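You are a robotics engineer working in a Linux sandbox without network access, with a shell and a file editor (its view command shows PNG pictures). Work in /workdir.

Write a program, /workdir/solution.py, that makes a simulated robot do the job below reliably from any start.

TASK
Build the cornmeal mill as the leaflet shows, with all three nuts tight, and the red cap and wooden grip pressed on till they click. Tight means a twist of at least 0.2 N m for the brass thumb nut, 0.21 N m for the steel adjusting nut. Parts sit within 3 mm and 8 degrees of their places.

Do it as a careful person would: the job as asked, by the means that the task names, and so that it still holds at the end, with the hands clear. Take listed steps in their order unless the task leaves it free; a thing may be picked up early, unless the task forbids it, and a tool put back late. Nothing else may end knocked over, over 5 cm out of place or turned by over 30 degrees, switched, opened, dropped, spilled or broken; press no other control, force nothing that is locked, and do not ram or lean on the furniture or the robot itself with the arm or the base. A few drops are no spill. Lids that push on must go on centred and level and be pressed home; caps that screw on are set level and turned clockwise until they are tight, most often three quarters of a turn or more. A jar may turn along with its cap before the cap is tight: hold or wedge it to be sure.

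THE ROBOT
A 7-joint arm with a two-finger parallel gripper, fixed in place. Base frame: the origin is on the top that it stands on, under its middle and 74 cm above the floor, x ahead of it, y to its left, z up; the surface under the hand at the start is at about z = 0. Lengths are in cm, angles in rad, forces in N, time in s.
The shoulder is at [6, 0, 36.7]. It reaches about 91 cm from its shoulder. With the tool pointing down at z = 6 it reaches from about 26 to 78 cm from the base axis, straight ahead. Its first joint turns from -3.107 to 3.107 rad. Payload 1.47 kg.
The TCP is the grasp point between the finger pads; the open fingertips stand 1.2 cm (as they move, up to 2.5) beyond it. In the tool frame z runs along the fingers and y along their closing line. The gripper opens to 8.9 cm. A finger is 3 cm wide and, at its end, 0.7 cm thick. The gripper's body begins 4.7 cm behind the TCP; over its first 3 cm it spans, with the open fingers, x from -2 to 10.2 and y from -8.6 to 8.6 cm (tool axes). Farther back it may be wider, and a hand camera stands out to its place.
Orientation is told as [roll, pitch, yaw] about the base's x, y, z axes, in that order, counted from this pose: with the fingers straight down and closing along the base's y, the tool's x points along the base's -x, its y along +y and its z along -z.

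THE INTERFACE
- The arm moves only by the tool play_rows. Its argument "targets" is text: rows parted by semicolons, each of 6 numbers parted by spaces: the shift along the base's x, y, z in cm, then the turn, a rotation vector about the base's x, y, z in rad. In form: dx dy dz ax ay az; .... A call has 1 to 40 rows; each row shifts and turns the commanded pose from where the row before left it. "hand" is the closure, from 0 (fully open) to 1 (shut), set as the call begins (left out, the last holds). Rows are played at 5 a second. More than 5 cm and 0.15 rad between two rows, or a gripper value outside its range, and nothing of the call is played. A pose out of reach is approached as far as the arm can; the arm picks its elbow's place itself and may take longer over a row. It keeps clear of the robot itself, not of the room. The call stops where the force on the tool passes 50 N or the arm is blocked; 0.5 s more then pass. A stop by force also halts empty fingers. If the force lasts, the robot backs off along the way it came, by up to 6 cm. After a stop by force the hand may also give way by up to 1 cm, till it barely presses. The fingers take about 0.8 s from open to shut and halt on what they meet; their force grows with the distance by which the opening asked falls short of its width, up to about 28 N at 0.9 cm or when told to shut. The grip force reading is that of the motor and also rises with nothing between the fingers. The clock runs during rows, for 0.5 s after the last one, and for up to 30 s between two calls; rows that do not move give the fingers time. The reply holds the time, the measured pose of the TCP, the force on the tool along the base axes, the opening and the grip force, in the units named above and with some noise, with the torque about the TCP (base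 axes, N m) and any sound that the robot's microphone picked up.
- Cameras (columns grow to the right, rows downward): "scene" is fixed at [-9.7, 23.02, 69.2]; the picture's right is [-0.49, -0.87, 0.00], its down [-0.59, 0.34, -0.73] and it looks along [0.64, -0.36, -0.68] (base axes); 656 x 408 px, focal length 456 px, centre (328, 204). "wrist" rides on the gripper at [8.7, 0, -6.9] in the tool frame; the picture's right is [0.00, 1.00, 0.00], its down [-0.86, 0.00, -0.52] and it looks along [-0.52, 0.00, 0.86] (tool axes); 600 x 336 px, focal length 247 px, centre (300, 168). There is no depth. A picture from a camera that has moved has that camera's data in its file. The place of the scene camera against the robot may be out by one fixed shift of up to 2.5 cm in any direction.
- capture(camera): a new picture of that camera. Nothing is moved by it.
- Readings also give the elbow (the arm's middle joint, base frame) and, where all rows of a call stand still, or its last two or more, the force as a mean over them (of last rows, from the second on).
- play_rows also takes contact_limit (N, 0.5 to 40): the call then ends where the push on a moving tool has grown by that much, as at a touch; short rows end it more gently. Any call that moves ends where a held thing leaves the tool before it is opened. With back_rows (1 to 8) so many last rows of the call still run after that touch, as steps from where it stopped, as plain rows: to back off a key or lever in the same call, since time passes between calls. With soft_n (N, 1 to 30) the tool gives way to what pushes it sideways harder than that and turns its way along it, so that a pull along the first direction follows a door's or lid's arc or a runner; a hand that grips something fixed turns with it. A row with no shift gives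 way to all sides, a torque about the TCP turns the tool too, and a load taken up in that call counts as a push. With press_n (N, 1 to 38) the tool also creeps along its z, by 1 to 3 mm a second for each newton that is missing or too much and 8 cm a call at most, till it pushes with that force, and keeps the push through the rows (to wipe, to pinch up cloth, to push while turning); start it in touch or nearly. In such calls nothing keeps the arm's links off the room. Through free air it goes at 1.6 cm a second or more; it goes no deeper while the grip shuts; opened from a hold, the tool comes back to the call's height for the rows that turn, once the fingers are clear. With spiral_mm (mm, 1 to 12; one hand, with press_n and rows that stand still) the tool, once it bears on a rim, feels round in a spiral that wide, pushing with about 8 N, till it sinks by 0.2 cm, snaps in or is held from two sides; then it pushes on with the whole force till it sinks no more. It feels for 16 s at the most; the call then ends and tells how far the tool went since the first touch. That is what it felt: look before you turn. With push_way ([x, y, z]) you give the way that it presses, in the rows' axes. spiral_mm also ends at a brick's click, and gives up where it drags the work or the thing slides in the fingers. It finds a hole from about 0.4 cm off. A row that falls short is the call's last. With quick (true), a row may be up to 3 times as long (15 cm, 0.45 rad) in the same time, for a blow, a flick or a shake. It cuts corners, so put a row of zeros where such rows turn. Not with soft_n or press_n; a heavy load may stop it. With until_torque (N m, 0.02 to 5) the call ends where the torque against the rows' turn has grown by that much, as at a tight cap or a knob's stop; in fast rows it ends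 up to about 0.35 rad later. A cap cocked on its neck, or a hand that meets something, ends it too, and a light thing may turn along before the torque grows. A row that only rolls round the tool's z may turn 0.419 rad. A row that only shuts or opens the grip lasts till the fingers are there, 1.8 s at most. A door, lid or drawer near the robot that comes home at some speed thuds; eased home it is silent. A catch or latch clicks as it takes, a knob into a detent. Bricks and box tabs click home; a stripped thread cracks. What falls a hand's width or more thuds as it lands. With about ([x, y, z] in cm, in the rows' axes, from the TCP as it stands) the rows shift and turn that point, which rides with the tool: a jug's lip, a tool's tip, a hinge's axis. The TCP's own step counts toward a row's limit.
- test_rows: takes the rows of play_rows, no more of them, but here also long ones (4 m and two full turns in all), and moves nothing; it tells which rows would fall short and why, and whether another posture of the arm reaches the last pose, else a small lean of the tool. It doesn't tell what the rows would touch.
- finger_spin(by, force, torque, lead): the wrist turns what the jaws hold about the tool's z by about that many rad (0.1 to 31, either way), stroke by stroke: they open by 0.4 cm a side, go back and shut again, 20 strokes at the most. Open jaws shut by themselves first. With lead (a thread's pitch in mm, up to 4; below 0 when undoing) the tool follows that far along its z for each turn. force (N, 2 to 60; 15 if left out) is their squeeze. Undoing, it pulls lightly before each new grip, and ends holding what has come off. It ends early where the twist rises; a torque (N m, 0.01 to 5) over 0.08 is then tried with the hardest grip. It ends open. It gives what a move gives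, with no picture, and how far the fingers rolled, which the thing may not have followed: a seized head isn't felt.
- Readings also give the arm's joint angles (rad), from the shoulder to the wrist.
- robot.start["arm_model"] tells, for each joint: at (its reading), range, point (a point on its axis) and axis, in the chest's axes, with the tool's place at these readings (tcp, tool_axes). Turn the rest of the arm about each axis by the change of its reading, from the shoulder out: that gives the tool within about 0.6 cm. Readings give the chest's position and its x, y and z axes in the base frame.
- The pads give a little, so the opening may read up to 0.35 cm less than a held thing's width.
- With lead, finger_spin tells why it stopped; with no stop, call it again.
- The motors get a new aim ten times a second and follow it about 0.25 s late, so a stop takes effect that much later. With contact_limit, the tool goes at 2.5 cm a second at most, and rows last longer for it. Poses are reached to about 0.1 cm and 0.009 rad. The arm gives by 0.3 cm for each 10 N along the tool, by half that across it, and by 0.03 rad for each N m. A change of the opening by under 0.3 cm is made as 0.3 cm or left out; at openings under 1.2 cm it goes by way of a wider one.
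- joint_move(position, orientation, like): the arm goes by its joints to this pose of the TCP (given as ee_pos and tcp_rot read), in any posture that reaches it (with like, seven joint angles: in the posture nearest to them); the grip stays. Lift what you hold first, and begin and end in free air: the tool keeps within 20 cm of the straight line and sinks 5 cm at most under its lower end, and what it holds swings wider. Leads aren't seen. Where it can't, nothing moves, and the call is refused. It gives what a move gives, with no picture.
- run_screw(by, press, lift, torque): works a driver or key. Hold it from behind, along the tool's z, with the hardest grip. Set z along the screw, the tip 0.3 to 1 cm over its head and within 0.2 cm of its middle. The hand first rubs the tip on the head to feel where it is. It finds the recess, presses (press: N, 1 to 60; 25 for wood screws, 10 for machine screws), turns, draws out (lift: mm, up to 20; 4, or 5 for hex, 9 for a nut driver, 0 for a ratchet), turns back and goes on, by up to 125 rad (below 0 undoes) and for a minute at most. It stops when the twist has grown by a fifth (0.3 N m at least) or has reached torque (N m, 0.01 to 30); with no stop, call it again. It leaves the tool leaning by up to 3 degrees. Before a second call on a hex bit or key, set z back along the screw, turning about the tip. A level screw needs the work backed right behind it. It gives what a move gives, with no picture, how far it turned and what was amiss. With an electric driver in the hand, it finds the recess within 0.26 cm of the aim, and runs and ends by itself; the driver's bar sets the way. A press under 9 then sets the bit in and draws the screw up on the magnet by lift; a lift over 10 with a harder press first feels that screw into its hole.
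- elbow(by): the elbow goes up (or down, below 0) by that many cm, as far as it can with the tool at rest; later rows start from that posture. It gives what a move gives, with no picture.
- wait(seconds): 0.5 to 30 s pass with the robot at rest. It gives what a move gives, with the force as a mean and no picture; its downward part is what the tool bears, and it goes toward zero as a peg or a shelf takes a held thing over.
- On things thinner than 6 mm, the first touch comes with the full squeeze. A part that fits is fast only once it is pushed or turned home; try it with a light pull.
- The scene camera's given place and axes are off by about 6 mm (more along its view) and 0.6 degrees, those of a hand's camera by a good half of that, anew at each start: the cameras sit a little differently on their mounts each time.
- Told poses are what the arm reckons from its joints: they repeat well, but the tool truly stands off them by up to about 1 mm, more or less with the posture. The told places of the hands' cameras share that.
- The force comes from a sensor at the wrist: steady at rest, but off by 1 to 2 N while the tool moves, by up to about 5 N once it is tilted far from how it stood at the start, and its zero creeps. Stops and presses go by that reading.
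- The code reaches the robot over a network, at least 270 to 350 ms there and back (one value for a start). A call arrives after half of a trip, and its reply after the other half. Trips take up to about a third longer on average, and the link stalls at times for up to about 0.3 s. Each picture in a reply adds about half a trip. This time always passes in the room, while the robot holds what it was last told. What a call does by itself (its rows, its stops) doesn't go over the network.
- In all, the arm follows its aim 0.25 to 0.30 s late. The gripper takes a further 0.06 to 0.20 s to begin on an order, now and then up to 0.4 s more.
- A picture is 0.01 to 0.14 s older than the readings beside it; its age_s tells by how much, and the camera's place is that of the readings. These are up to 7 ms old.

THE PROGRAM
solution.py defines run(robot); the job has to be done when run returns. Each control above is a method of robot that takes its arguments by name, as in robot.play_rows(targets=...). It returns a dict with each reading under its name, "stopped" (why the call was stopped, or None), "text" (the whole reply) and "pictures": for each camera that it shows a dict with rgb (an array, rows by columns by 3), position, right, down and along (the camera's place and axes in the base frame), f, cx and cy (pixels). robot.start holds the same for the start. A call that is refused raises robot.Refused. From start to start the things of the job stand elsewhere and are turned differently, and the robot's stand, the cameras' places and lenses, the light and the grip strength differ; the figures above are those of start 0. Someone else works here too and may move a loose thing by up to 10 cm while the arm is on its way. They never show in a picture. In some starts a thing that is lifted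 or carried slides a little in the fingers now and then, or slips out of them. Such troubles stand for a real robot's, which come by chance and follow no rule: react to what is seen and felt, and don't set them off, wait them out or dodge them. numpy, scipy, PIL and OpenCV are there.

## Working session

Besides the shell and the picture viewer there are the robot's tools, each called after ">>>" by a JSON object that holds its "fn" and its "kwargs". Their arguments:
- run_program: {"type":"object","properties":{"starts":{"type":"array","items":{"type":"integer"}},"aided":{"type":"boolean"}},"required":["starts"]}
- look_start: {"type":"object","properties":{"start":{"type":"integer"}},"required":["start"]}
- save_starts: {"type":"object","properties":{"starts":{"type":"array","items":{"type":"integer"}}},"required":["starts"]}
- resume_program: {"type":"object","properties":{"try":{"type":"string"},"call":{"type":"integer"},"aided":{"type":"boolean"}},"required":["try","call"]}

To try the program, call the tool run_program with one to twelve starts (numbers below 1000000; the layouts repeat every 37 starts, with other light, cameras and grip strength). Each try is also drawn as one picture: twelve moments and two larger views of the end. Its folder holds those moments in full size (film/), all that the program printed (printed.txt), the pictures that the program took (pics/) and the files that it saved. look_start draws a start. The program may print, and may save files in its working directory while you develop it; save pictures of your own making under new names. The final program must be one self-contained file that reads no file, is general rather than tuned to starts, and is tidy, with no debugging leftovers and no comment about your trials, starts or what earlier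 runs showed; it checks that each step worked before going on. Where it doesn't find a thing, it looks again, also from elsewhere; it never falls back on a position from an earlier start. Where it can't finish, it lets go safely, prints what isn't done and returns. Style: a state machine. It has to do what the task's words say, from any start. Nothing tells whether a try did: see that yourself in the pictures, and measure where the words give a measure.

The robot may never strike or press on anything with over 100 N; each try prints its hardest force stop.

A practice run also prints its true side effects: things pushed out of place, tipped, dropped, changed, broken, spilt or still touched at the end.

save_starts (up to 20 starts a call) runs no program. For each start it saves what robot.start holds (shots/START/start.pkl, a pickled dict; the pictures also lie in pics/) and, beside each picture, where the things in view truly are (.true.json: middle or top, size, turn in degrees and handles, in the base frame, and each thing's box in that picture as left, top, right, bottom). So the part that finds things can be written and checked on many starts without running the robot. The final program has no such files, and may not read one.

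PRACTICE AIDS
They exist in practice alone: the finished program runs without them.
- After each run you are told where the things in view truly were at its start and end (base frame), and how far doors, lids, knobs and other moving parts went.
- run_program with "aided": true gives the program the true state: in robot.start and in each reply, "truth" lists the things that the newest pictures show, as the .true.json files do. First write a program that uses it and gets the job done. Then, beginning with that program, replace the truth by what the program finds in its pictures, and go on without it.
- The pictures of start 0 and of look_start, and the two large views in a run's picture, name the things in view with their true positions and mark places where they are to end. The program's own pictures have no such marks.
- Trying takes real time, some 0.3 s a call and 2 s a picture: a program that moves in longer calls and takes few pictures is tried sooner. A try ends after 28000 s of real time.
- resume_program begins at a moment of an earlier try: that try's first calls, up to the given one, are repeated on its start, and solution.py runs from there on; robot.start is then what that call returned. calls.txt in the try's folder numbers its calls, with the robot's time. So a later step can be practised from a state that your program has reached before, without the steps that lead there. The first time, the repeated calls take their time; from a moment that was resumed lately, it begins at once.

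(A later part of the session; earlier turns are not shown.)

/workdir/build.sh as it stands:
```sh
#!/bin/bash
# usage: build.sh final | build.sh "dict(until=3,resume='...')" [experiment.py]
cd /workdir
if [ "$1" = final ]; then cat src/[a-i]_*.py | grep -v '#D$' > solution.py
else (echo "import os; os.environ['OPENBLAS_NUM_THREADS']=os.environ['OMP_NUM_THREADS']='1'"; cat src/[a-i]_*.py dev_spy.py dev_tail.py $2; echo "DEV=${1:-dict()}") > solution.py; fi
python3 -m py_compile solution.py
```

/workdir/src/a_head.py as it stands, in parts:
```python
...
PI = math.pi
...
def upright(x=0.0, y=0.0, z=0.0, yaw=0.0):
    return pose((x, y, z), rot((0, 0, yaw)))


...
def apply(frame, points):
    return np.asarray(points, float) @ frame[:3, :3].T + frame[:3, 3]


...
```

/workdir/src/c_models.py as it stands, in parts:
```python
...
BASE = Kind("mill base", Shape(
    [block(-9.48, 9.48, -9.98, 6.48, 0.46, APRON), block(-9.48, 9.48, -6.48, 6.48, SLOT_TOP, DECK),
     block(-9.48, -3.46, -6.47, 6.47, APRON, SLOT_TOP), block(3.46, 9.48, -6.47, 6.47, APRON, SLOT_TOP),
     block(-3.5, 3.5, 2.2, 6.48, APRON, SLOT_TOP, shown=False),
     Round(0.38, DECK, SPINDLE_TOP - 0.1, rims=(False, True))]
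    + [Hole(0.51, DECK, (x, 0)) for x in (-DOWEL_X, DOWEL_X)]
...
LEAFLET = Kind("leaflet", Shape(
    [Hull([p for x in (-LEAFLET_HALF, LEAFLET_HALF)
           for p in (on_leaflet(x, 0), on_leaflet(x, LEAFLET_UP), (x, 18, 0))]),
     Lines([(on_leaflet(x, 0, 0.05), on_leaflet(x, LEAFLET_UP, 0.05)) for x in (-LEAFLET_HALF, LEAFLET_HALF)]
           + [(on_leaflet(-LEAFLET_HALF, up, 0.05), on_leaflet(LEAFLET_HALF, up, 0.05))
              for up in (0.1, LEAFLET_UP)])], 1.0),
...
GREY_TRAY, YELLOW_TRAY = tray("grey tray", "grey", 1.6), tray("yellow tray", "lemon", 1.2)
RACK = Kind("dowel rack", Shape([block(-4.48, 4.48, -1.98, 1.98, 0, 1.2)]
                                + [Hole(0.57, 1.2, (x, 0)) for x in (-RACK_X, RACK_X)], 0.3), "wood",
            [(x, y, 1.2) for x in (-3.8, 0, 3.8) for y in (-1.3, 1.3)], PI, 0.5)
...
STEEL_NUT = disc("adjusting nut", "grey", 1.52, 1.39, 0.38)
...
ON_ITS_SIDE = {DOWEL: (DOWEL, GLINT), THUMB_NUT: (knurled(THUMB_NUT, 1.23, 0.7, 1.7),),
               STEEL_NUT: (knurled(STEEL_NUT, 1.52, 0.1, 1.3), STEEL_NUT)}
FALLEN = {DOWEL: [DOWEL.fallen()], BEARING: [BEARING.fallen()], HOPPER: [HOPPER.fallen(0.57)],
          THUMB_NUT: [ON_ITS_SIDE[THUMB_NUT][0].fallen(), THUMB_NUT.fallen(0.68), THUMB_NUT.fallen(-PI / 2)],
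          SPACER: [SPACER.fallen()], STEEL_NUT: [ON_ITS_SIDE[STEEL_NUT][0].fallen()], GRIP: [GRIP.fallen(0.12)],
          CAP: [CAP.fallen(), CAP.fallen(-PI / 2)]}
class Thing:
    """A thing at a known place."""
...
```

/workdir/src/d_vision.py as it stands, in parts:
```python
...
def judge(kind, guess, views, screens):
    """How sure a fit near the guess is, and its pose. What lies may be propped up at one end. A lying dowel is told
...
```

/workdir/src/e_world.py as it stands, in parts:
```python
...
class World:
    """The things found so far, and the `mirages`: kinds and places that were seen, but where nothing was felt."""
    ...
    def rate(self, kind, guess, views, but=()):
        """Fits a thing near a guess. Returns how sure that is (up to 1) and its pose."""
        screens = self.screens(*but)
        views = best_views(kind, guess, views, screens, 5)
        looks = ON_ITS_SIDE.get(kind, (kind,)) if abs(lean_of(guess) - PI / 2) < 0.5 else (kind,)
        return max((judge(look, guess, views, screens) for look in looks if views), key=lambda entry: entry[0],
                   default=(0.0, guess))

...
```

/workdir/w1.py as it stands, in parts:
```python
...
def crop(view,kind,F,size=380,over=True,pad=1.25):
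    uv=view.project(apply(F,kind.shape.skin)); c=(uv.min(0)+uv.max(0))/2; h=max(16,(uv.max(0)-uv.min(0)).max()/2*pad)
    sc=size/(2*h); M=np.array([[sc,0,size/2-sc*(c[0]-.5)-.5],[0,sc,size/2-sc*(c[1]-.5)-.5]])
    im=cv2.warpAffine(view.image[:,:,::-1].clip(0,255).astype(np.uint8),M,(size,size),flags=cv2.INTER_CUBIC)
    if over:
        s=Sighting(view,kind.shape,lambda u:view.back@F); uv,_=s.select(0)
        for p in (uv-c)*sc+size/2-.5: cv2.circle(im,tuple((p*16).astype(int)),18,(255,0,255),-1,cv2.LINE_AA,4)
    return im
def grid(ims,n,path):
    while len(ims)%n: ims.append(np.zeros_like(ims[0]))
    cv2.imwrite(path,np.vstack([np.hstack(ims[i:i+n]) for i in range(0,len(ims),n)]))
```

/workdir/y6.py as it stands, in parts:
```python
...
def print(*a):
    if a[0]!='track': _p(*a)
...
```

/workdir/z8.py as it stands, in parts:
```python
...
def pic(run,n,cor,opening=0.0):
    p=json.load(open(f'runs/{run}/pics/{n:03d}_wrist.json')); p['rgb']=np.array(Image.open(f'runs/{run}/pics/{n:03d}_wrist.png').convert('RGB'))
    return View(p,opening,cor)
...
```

```bash
cd /workdir && cat src/d_vision.py; cat z8.py
```

```text
# ---------------------------------------------------------------- seeing

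# colour name: (hue from, hue to in degrees, least saturation, most saturation, most brightness)
COLOURS = {
    "dark": (0, 360, 0.0, 0.42, 0.62), "grey": (0, 360, 0.0, 0.24, 1.0), "pale": (0, 360, 0.0, 0.36, 1.0),
    "lemon": (40, 80, 0.14, 0.62, 1.0), "wood": (12, 50, 0.2, 0.75, 1.0), "brass": (33, 64, 0.3, 1.0, 1.0),
    "bronze": (8, 50, 0.4, 1.0, 1.0), "green": (85, 185, 0.15, 1.0, 1.0), "red": (335, 375, 0.35, 1.0, 1.0),
}


def sample(image, uv, method=cv2.INTER_LINEAR):
    """The image's values at pixel places of any shape (..., 2)."""
    flat = (uv.reshape(-1, 2) - 0.5).astype(np.float32)
    padded = np.concatenate([flat, np.zeros((-len(flat) % 512, 2), np.float32)]).reshape(-1, 512, 2)
    values = cv2.remap(image, padded, None, method, borderMode=cv2.BORDER_REPLICATE)
    return values.reshape(-1, *image.shape[2:])[:len(flat)].reshape(*uv.shape[:-1], *image.shape[2:])


class View:
    """A wrist picture with the place that it was taken from."""

    def __init__(self, picture, opening, correction):
        axes = Rotation.from_matrix(np.array([picture[key] for key in ("right", "down", "along")], float).T)
        self.told = pose(picture["position"], axes.as_matrix())
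        self.tool = self.told @ inv(CAMERA_MOUNT)
        self.focal, self.centre = picture["f"], np.array([picture["cx"], picture["cy"]])
        self.lens = np.array([[self.focal, 0, picture["cx"]], [0, self.focal, picture["cy"]], [0, 0, 1.0]])
        self.correct(correction)
        self.image = cv2.GaussianBlur(np.asarray(picture["rgb"], np.float32), (0, 0), 0.6)
        self.size = np.array(self.image.shape[1::-1])
        self.opening = round(opening, 1)
        self.exact_opening = opening
        self.screens = [(pads(self.opening), self.tool), (hand(self.opening), self.tool)]
        self.cache = {}

    def correct(self, correction):
        """Takes the camera to stand off its told place by `correction`."""
        self.camera = self.told @ correction
        self.back = inv(self.camera)

    def pixels(self, in_camera):
        return in_camera[..., :2] / np.maximum(in_camera[..., 2:], 0.5) * self.focal + self.centre

    def project(self, points, shift=(0, 0, 0)):
        """The pixels of points (n x 3) that are shifted by `shift`; those behind the camera come out mirrored."""
        matrix = self.lens @ self.back[:3]
        matrix[:, 3] += matrix[:, :3] @ shift
        return cv2.perspectiveTransform(points[None], matrix)[0]

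    def shows(self, points, screens=()):
        """Which of the points are in the picture and not hidden."""
        shown = self.inside(self.project(points)) & (apply(self.back, points)[:, 2] > 2)
        shown[shown] = ~self.screened(points[shown], screens)
        return shown

    def inside(self, uv, margin=3):
        return np.all((uv > margin) & (uv < self.size - margin), axis=-1)

    def scale(self, point):
        """Pixels to the centimetre at a point."""
        return self.focal / max(1.0, apply(self.back, point)[2])

    def screened(self, points, things=()):
        """Which points the hand or one of the things hides."""
        result = np.zeros(len(points), bool)
        if not len(points):
            return result
        for grow, screens in ((0.12, self.screens), (0.0, [(thing.kind.shape, thing.frame) for thing in things])):
            for shape, frame in screens:
                back = inv(frame)
                result |= shape.hides(apply(back, points), apply(back, self.camera[:3, 3]), grow - 0.03)
        return result

    def colour(self, name):
        """Per pixel: 1 for the colour, 0 for another, and 0.5 on the hand or in a glare."""
        if name not in self.cache:
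            hue, saturation, value = cv2.split(cv2.cvtColor(self.image / 255, cv2.COLOR_RGB2HSV))
            first, last, least, most, brightest = COLOURS[name]
            least = np.where(value > 0.97, 0.3 * least, least)
            mask = (((hue - first) % 360 <= last - first) & (saturation >= least) & (saturation <= most)
                    & (value <= brightest)).astype(np.float32)
            mask[self.hand_mask() | (value > 0.97) & (saturation < least)] = 0.5
            mask[[0, -1]] = mask[:, [0, -1]] = 0.5
            self.cache[name] = mask
        return self.cache[name]

    def hand_mask(self):
        if "hand" not in self.cache:
            mask = np.zeros(self.image.shape[:2], np.uint8)
            for shape, frame in self.screens:
                for solid in shape.solids:
                    points = apply(self.back @ frame, solid.skin(1.0))
                    if np.sum(points[:, 2] > 2) > 2:
                        outline = cv2.convexHull(self.pixels(points[points[:, 2] > 2]).astype(np.int32))
                        cv2.fillConvexPoly(mask, outline, 1)
            self.cache["hand"] = cv2.dilate(mask, np.ones((7, 7), np.uint8)) > 0
        return self.cache["hand"]

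    def directions(self, blur):
        """Per pixel: the doubled angle of the edge direction as a vector, of length near 1 on a clear edge."""
        if blur not in self.cache:
            du, dv = (cv2.Sobel(self.image, cv2.CV_32F, *order, scale=1 / 8) for order in ((1, 0), (0, 1)))
            uu, vv, uv = (cv2.GaussianBlur(np.sum(a * b, 2), (0, 0), blur) for a, b in ((du, du), (dv, dv), (du, dv)))
            floor = (1.5 + 0.022 * cv2.GaussianBlur(self.image.mean(2), (0, 0), 2)) ** 2
            field = np.dstack([vv - uu, -2 * uv]) / (uu + vv + floor)[..., None]
            field[self.hand_mask()] = 0
            field[[0, -1]] = field[:, [0, -1]] = 0
            self.cache[blur] = field
        return self.cache[blur]

    def edge_support(self, uv, along, blur):
        """How well the picture's edges agree with edges through `uv` in the directions `along`: -1 to 1."""
        field = sample(self.directions(blur), uv)
        du, dv = along[..., 0], along[..., 1]
        return (field[..., 0] * (du * du - dv * dv) + field[..., 1] * 2 * du * dv) / (du * du + dv * dv + 1e-12)

    def nearest_edges(self, uv, normals, radius):
        """For each place: how far along its normal the best edge lies, and how clear it is (0 to 1)."""
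        steps = np.arange(-radius - 1, radius + 1.01, 0.5)
        across = np.c_[-normals[:, 1], normals[:, 0]]
        places = uv[:, None] + steps[None, :, None] * normals[:, None]
        profile = sum(sample(self.image, places + k * across[:, None], cv2.INTER_CUBIC) for k in (-1, 0, 1)) / 3
        slope = np.linalg.norm(profile[:, 2:] - profile[:, :-2], axis=2)
        steps, inner = steps[2:-2], slope[:, 1:-1]
        merit = np.where((inner >= slope[:, :-2]) & (inner >= slope[:, 2:]),
                         inner * np.exp(-(steps / radius) ** 2), 0)
        rows, best = np.arange(len(uv)), merit.argmax(1)
        before, peak, after = slope[rows, best], slope[rows, best + 1], slope[rows, best + 2]
        bend = np.minimum(before - 2 * peak + after, -1e-6)
        offset = steps[best] + np.clip(0.25 * (before - after) / bend, -0.3, 0.3)
        clear = np.clip(peak / (6 + 0.1 * profile.mean((1, 2))), 0, 1)
        return offset, np.where(merit.max(1) > 0, clear, 0)


class Sighting:
    """A shape looked for in a view. `place` gives its pose in the camera's frame from the unknowns of a fit."""

    def __init__(self, view, shape, place, screens=(), bare=False):
        self.view, self.shape, self.place, self.screens, self.bare = view, shape, place, screens, bare

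    def select(self, unknowns):
        """Chooses the edge points that show, and returns their pixels and directions."""
        view, in_camera = self.view, self.place(unknowns)
        step = max(self.shape.step, 1.5 * apply(in_camera, self.shape.middle)[2] / view.focal)
        points, tangents = self.shape.edges(inv(in_camera)[:3, 3], step)
        uv = view.pixels(apply(in_camera, points))
        along = view.pixels(apply(in_camera, points + 0.01 * tangents)) - uv
        shown = view.inside(uv) & (apply(in_camera, points)[:, 2] > 2)
        if not self.bare:
            shown[shown] = ~view.screened(apply(view.camera @ in_camera, points[shown]), self.screens)
        self.points, self.share = points[shown], float(shown.mean())
        return uv[shown], along[shown] / (np.linalg.norm(along[shown], axis=1)[:, None] + 1e-12)


def fit(sightings, spread, radii, start=None):
    """Finds the unknowns (about zero, within `spread`) that lay the shapes' edges on the pictures' edges.
    Each round looks for the edges within the next of the `radii` (pixels)."""
    spread = np.asarray(spread, float)
    unknowns = np.zeros(len(spread)) if start is None else np.array(start, float)
    for radius in radii:
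        errors, slopes, weights = [], [], []
        for sighting in sightings:
            uv, along = sighting.select(unknowns)
            if len(uv) < 6:
                continue
            normals = np.c_[along[:, 1], -along[:, 0]]
            offset, clear = sighting.view.nearest_edges(uv, normals, radius)
            moved = [sighting.view.pixels(apply(sighting.place(unknowns + 1e-4 * nudge), sighting.points))
                     for nudge in np.eye(len(spread))]
            slopes.append(np.stack([np.sum((m - uv) * normals, 1) for m in moved], 1) * 1e4)
            errors.append(-offset)
            weights.append(clear ** 2)
        if not errors:
            break
        errors, slopes, weights = np.concatenate(errors), np.vstack(slopes), np.concatenate(weights)
        prior, change = 2.0 / spread ** 2, np.zeros(len(spread))
        for _ in range(8):
            robust = weights / (1 + ((errors + slopes @ change) / max(0.5, radius / 4)) ** 2)
            change = -np.linalg.solve(slopes.T @ (slopes * robust[:, None]) + np.diag(prior),
                                      slopes.T @ (robust * errors) + prior * unknowns)
        unknowns += change
    return unknowns


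def agreement(sightings, unknowns):
    """How well the fitted edges are borne out (up to 1), and the largest share of a shape's edges that shows."""
    support = [np.zeros(4)]
    for sighting in sightings:
        uv, along = sighting.select(unknowns)
        if len(uv):
            support.append(sighting.view.edge_support(uv, along, 0.6))
    return float(np.concatenate(support).mean()), max(sighting.share for sighting in sightings)


def locate(kind, guess, views, screens=(), shift=0.5, turn=0.1, rise=1e-4, lean=1e-5, radii=(5, 3, 2, 1.5)):
    """Fits a thing's pose near a guess. Returns the pose, the agreement and the share of it that shows."""
    sightings = [Sighting(view, kind.shape, lambda u, back=view.back: back @ nudged(guess, u), screens)
                 for view in views]
    unknowns = fit(sightings, (shift, shift, rise, lean, lean, turn if kind.period or is_lying(guess) else 1e-5), radii)
    return (nudged(guess, unknowns), *agreement(sightings, unknowns))


def colour_share(kind, frame, views, screens=()):
    """The share of a thing's visible probes that has its colour."""
    probes, hits = apply(frame, kind.probes + [0, 0, 0.05]), [np.full(1, 0.5)]
    for view in views:
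        uv = view.project(probes)[view.shows(probes, screens)]
        if len(uv):
            hits.append(sample(view.colour(kind.colour), uv))
    return float(np.concatenate(hits).mean())


def judge(kind, guess, views, screens):
    """How sure a fit near the guess is, and its pose. What lies may be propped up at one end. A lying dowel is told
    from a rod or a rim in that its edges do not go on beyond its ends."""
    widest = min(9.0, max(4.0, 2 * kind.grid * views[0].scale(guess[:3, 3])))
    radii = np.geomspace(widest, 1.5, 4 + (widest > 5)).round(1)
    frame, agreed, share = locate(kind, guess, views, screens, shift=2 * kind.grid, turn=0.2, radii=radii)
    if is_lying(guess) and not is_upturned(guess) and len(views) > 1:
        propped = locate(kind, frame, views, screens, rise=0.3, lean=0.15)
        if propped[1] > agreed + 0.1 and apply(propped[0] - frame, kind.shape.middle)[2] > 0:
            frame, agreed, share = propped
    if is_lying(guess) and kind in (DOWEL, GLINT):
        axis = apply(frame, np.outer((0.5, 1, 1.5), kind.shape.middle))
        alike = max(view.shows(axis, screens).mean() for view in views)
        beyond = [locate(kind, frame @ upright(z=z), views, screens, radii=())[1] for z in (-3.3, 3.3)]
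        agreed -= max(0.0, np.mean(beyond) - 0.05)
    else:
        alike = colour_share(kind, frame, views, screens)
    return agreed * min(1.0, 0.3 + share) * (0.35 + 0.65 * alike), frame


def merits(kind, view, places, yaws):
    """How much the view suggests the kind standing at each of the places (n x 3), for each of the yaws."""
    result = np.zeros((len(yaws), len(places)), np.float32)
    middles = apply(view.back, places + kind.shape.middle * UP)
    seen = np.flatnonzero(view.inside(view.pixels(middles), -30) & (middles[:, 2] > 5))
    places, blur = places.astype(np.float32), 1.0 if kind.grid < 0.35 else 2.0 if kind.grid < 0.9 else 3.5
    result[:, seen] = -0.25
    for row, yaw in zip(result, yaws):
        axes, index, spots = rot((0, 0, yaw)), seen, places[seen]
        misses, support = np.zeros((2, len(seen)), np.float32)
        for count, probe in enumerate(kind.probes @ axes.T, 1):
            if len(index):
                misses += 1 - sample(view.colour(kind.colour), view.project(spots, probe), cv2.INTER_NEAREST)
            if len(index) and count > 0.5 * len(kind.probes):
                keep = np.flatnonzero(misses <= 0.5 * len(kind.probes))
                index, spots, misses, support = index[keep], spots[keep], misses[keep], support[keep]
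        for count, (point, tangent) in enumerate(zip(*(part @ axes.T for part in kind.outline)), 1):
            if len(index):
                uv = view.project(spots, point)
                support += view.edge_support(uv, view.project(spots, point + 0.1 * tangent) - uv, blur)
            if len(index) and count % 8 == 0:
                keep = np.flatnonzero(support > 0.1 * count)
                index, spots, misses, support = index[keep], spots[keep], misses[keep], support[keep]
        row[index] = support / len(kind.outline[0]) - 0.3 * misses / len(kind.probes)
    return result


def proposals(kind, views, places, count):
    """The poses among the places at which the views together suggest the kind most, best first."""
    reach = np.linalg.norm(kind.outline[0][:, :2], axis=1).max()
    turns = 1 if kind.period < 1.1 else int(kind.period * reach / (1.6 * kind.grid)) + 1
    yaws = np.arange(turns) * kind.period / turns
    most, total, votes = np.zeros((3, turns, len(places)), np.float32)
    for view in views:
        merit = merits(kind, view, places, yaws)
        most, total, votes = np.maximum(most, merit), total + merit, votes + (merit != 0)
    merit = (most + total / (1 + votes)).ravel()
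    hopeful, best = np.flatnonzero(merit > 0.15), []
    for k in hopeful[np.argsort(-merit[hopeful])[:60 * count]]:
        yaw, place = yaws[k // len(places)], places[k % len(places)]
        if len(best) < count and all(norm(place - frame[:3, 3]) > 3 * kind.grid + 0.3
                                     or abs(wrap(yaw - yaw_of(frame), kind.period or 1)) > 0.4 for frame in best):
            best.append(upright(*place, yaw))
    return [frame @ kind.rest for frame in best]


def best_views(kind, frame, views, screens, count):
    """The views that show most of a thing."""
    points = apply(frame, kind.outline[0][:12])
    ranked = sorted(((view.shows(points, screens).sum() * view.scale(frame[:3, 3]), view) for view in views),
                    key=lambda entry: -entry[0])
    return [view for value, view in ranked[:count] if value > 0]


def calibrate(base, views):
    """Fits the base's pose and the camera's true place on the hand to views from all sides."""
    def correction(u):
        return pose(u[6:9], rot(u[9:12]))

    sightings = [Sighting(view, BASE.shape, lambda u, told=view.told: inv(told @ correction(u)) @ nudged(base, u))
                 for view in views]
    spread = (1, 1, 0.03, 3e-4, 3e-4, 0.05, 0.4, 0.4, 0.6, 0.01, 0.01, 0.01)
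    unknowns = fit(sightings, spread, (7, 5, 3, 2))
    sightings += [Sighting(view, finger_edges(view.exact_opening), lambda u: inv(CAMERA_MOUNT @ correction(u)),
                           bare=True) for view in views]
    unknowns = fit(sightings, spread, (3, 2, 1.5, 1.5), unknowns)
    return nudged(base, unknowns), correction(unknowns), agreement(sightings[:len(views)], unknowns)[0]


def measure_hold(thing, grasp, before, after, screens):
    """A thing's pose in the tool's frame, from a view before the fingers closed on it and one after, with the
    agreement of the latter. In closing they draw it into their middle, and turn flat sides parallel to them."""
    def held(u):
        frame, middle = inv(after.tool) @ nudged(thing.frame, u), grasp.frame[:3, 3]
        place = apply(frame, middle) * (1, 0, 1)
        if thing.kind in (BOX, CRANK) or is_lying(thing.frame):
            return pose(place) @ inv(grasp.frame)
        return shifted(frame, place - apply(frame, middle))

    sightings = [Sighting(before, thing.kind.shape, lambda u: before.back @ nudged(thing.frame, u), screens),
                 Sighting(after, thing.kind.shape, lambda u: after.back @ after.tool @ held(u), screens)]
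    shift = 0.03 if thing.kind is DOWEL else 0.15
    unknowns = fit(sightings, (shift, shift, 0.01, 1e-5, 1e-5, 0.05 if thing.kind.period else 1e-5), (3, 2, 1.5))
    return held(unknowns), agreement(sightings[1:], unknowns)[0]


def track_hold(kind, grasp, held, view):
    """The held thing's pose in the tool's frame, and how well the view agrees with it. The pose is changed only where
    the view clearly shows that the thing has slid or turned between the pads."""
    pivot, mount = pose(apply(held, grasp.spot + 0.4 * UP)), view.back @ view.tool
    down, across = -view.tool[2, :3] * (1, 0, 1), np.array([0, 1.0, 0])
    ahead, play = np.cross(down, across), 0.04 if kind.period else 1e-5

    def slipped(slide, aside, pitch, roll, yaw):
        change = np.r_[slide * down + aside * ahead, pitch * across + roll * ahead + yaw * down]
        return nudged(pivot, change) @ inv(pivot) @ held

    def tried(start, spread, radii):
        sightings = [Sighting(view, kind.shape, lambda u: mount @ slipped(*(u + start)))]
        unknowns = fit(sightings, spread, radii)
        slip = unknowns + start
        doubt = 0.04 * abs(slip[0]) + 0.1 * abs(slip[1]) + 0.3 * norm(slip[2:])
        return agreement(sightings, unknowns)[0] - doubt, slipped(*slip)

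    steady = tried(np.zeros(5), (0.03, 0.03, 0.003, 0.003, play / 15), (1.5, 1.5))[0]
    starts = [(slide, 0, 0, 0, 0) for slide in (0, 0.3, 0.6, 0.9, 1.2)]
    starts += [(0, 0, pitch, 0, 0) for pitch in (-0.25, -0.12, 0.12, 0.25) if kind is not DOWEL]
    starts += [(0, 0, 0, roll, 0) for roll in (-0.08, 0.08) if kind in (GRIP, CAP, CRANK)]
    starts += [(slide, 0, 0, 0, yaw) for slide in (0, 0.6) for yaw in (-0.08, 0.08) if kind.period]
    fits = [tried(start, (0.2, 0.05, 0.02, 0.02, play), (5, 3, 2, 1.5)) for start in starts]
    agreed, best = max(fits, key=lambda found: found[0])
    print('track', round(steady, 2), round(agreed, 2), change_to(held, best), 'SLID' if agreed > steady + 0.1 else '')  #D
    return (best, agreed) if agreed > steady + 0.1 else (held, steady)


from w1 import *
import json
from PIL import Image
def pic(run,n,cor,opening=0.0):
    p=json.load(open(f'runs/{run}/pics/{n:03d}_wrist.json')); p['rgb']=np.array(Image.open(f'runs/{run}/pics/{n:03d}_wrist.png').convert('RGB'))
    return View(p,opening,cor)
if __name__=='__main__':
    S,W,K,P=loads(sys.argv[1])
    W.things=[t for t in W.things if not(t.kind is THUMB_NUT and not t.fitted)]
    ns=[580,583,587,590,595,598,601,604]
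    V=[pic('053_start25',n,S['cor']) for n in ns]
    for k in range(2,len(V)+1):
        DEBUG.clear(); t0=time.time(); f=W.search([THUMB_NUT],V[:k][-3:],fallen=True,least=QUITE_SURE); print(k,len(f),round(time.time()-t0,1),DEBUG[:5])
        for t in f: W.things.remove(t)
    best=[]
    for yaw in np.arange(0,2*PI,PI/8):
        g=upright(55.0,5.2,0,yaw)@FALLEN[THUMB_NUT].rest
        r=W.rate(THUMB_NUT,g,V[:3]); best.append(r); print(round(math.degrees(yaw)),round(r[0],2),r[1][:3,3],r[1][:3,2])
    F=max(best,key=lambda r:r[0])[1]
    print([ (round(locate(THUMB_NUT,F,[v],radii=())[1],2),round(colour_share(THUMB_NUT,F,[v]),2)) for v in V[:4]])
    grid([crop(v,THUMB_NUT,F,300,o,1.6) for o in (False,True) for v in V[:4]],4,'v.png')
```

```bash
cd /workdir && export OMP_NUM_THREADS=1 OPENBLAS_NUM_THREADS=1 && cat w1.py | head -40; cat > z16.py <<'E'
from z8 import *
run='060_start32'; cor=np.eye(4)
W=World(); W.things=[Thing(GREY_TRAY,upright(24,29,0,0)),Thing(BASE,upright(50.7,30.9,0,-.2)@upright(0,1.75)),Thing(LEAFLET,upright(50,54.7)@upright(0,-9.65)),Thing(RACK,upright(18.5,40.5,.4))]
k=STEEL_NUT
V=[pic(run,958,cor,4.4),pic(run,982,cor,4.4),pic(run,922,cor)]
for look in ON_ITS_SIDE[k]:
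    r=sorted(((*judge(look,upright(29.1+dx,40.7+dy,.4,yaw)@FALLEN[k][0].rest,V,[]),yaw) for yaw in np.arange(8)*PI/8 for dx in (-.5,0,.5) for dy in (-.5,0,.5)),key=lambda e:-e[0]); print([round(e[0],2) for e in r[:10]],apply(r[0][1],k.shape.middle),r[0][1][:3,2])
F=r[0][1]; grid([crop(v,k,F,300,o,1.6) for o in (False,True) for v in V],3,'v.png')
print([round(W.rate(k,F,[v])[0],2) for v in V+[pic(run,985,cor,4.4)]])
E
./build.sh "dict()"; python3 z16.py; sed -n '905,990p' runs/060_start32/calls.txt | cut -c1-110 | grep -n capture
```

```text
exec(open('vt.py').read())
import sys
def tagged(run):
    W,D=loadw(run); V=loadv(D)
    return [(v,t) for v,t in zip(V,D['tags'])]
def crop(view,kind,F,size=380,over=True,pad=1.25):
    uv=view.project(apply(F,kind.shape.skin)); c=(uv.min(0)+uv.max(0))/2; h=max(16,(uv.max(0)-uv.min(0)).max()/2*pad)
    sc=size/(2*h); M=np.array([[sc,0,size/2-sc*(c[0]-.5)-.5],[0,sc,size/2-sc*(c[1]-.5)-.5]])
    im=cv2.warpAffine(view.image[:,:,::-1].clip(0,255).astype(np.uint8),M,(size,size),flags=cv2.INTER_CUBIC)
    if over:
        s=Sighting(view,kind.shape,lambda u:view.back@F); uv,_=s.select(0)
        for p in (uv-c)*sc+size/2-.5: cv2.circle(im,tuple((p*16).astype(int)),18,(255,0,255),-1,cv2.LINE_AA,4)
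    return im
def grid(ims,n,path):
    while len(ims)%n: ims.append(np.zeros_like(ims[0]))
    cv2.imwrite(path,np.vstack([np.hstack(ims[i:i+n]) for i in range(0,len(ims),n)]))
[0.31, 0.31, 0.3, 0.27, 0.27, 0.26, 0.25, 0.25, 0.23, 0.19] [28.622 40.5    1.92 ] [-0.505  0.863  0.   ]
[0.34, 0.34, 0.34, 0.33, 0.32, 0.31, 0.27, 0.26, 0.22, 0.22] [28.594 40.49   1.92 ] [-0.503  0.864  0.   ]
[0.48, 0.65, 0.39, 0.63]
1:905 1648.0 s capture
4:908 1652.9 s capture
9:913 1661.8 s capture
14:918 1672.5 s capture
17:921 1676.9 s capture
23:927 1688.3 s capture
27:931 1696.6 s capture
30:934 1702.0 s capture
34:938 1711.0 s capture
37:941 1715.1 s capture
42:946 1722.5 s capture
45:949 1728.1 s capture
49:953 1736.2 s capture
52:956 1740.5 s capture
55:959 1746.3 s capture
58:962 1750.3 s capture
62:966 1758.9 s capture
66:970 1767.0 s capture
69:973 1772.3 s capture
73:977 1781.5 s capture
76:980 1786.2 s capture
81:985 1794.8 s capture
84:988 1799.7 s capture
```

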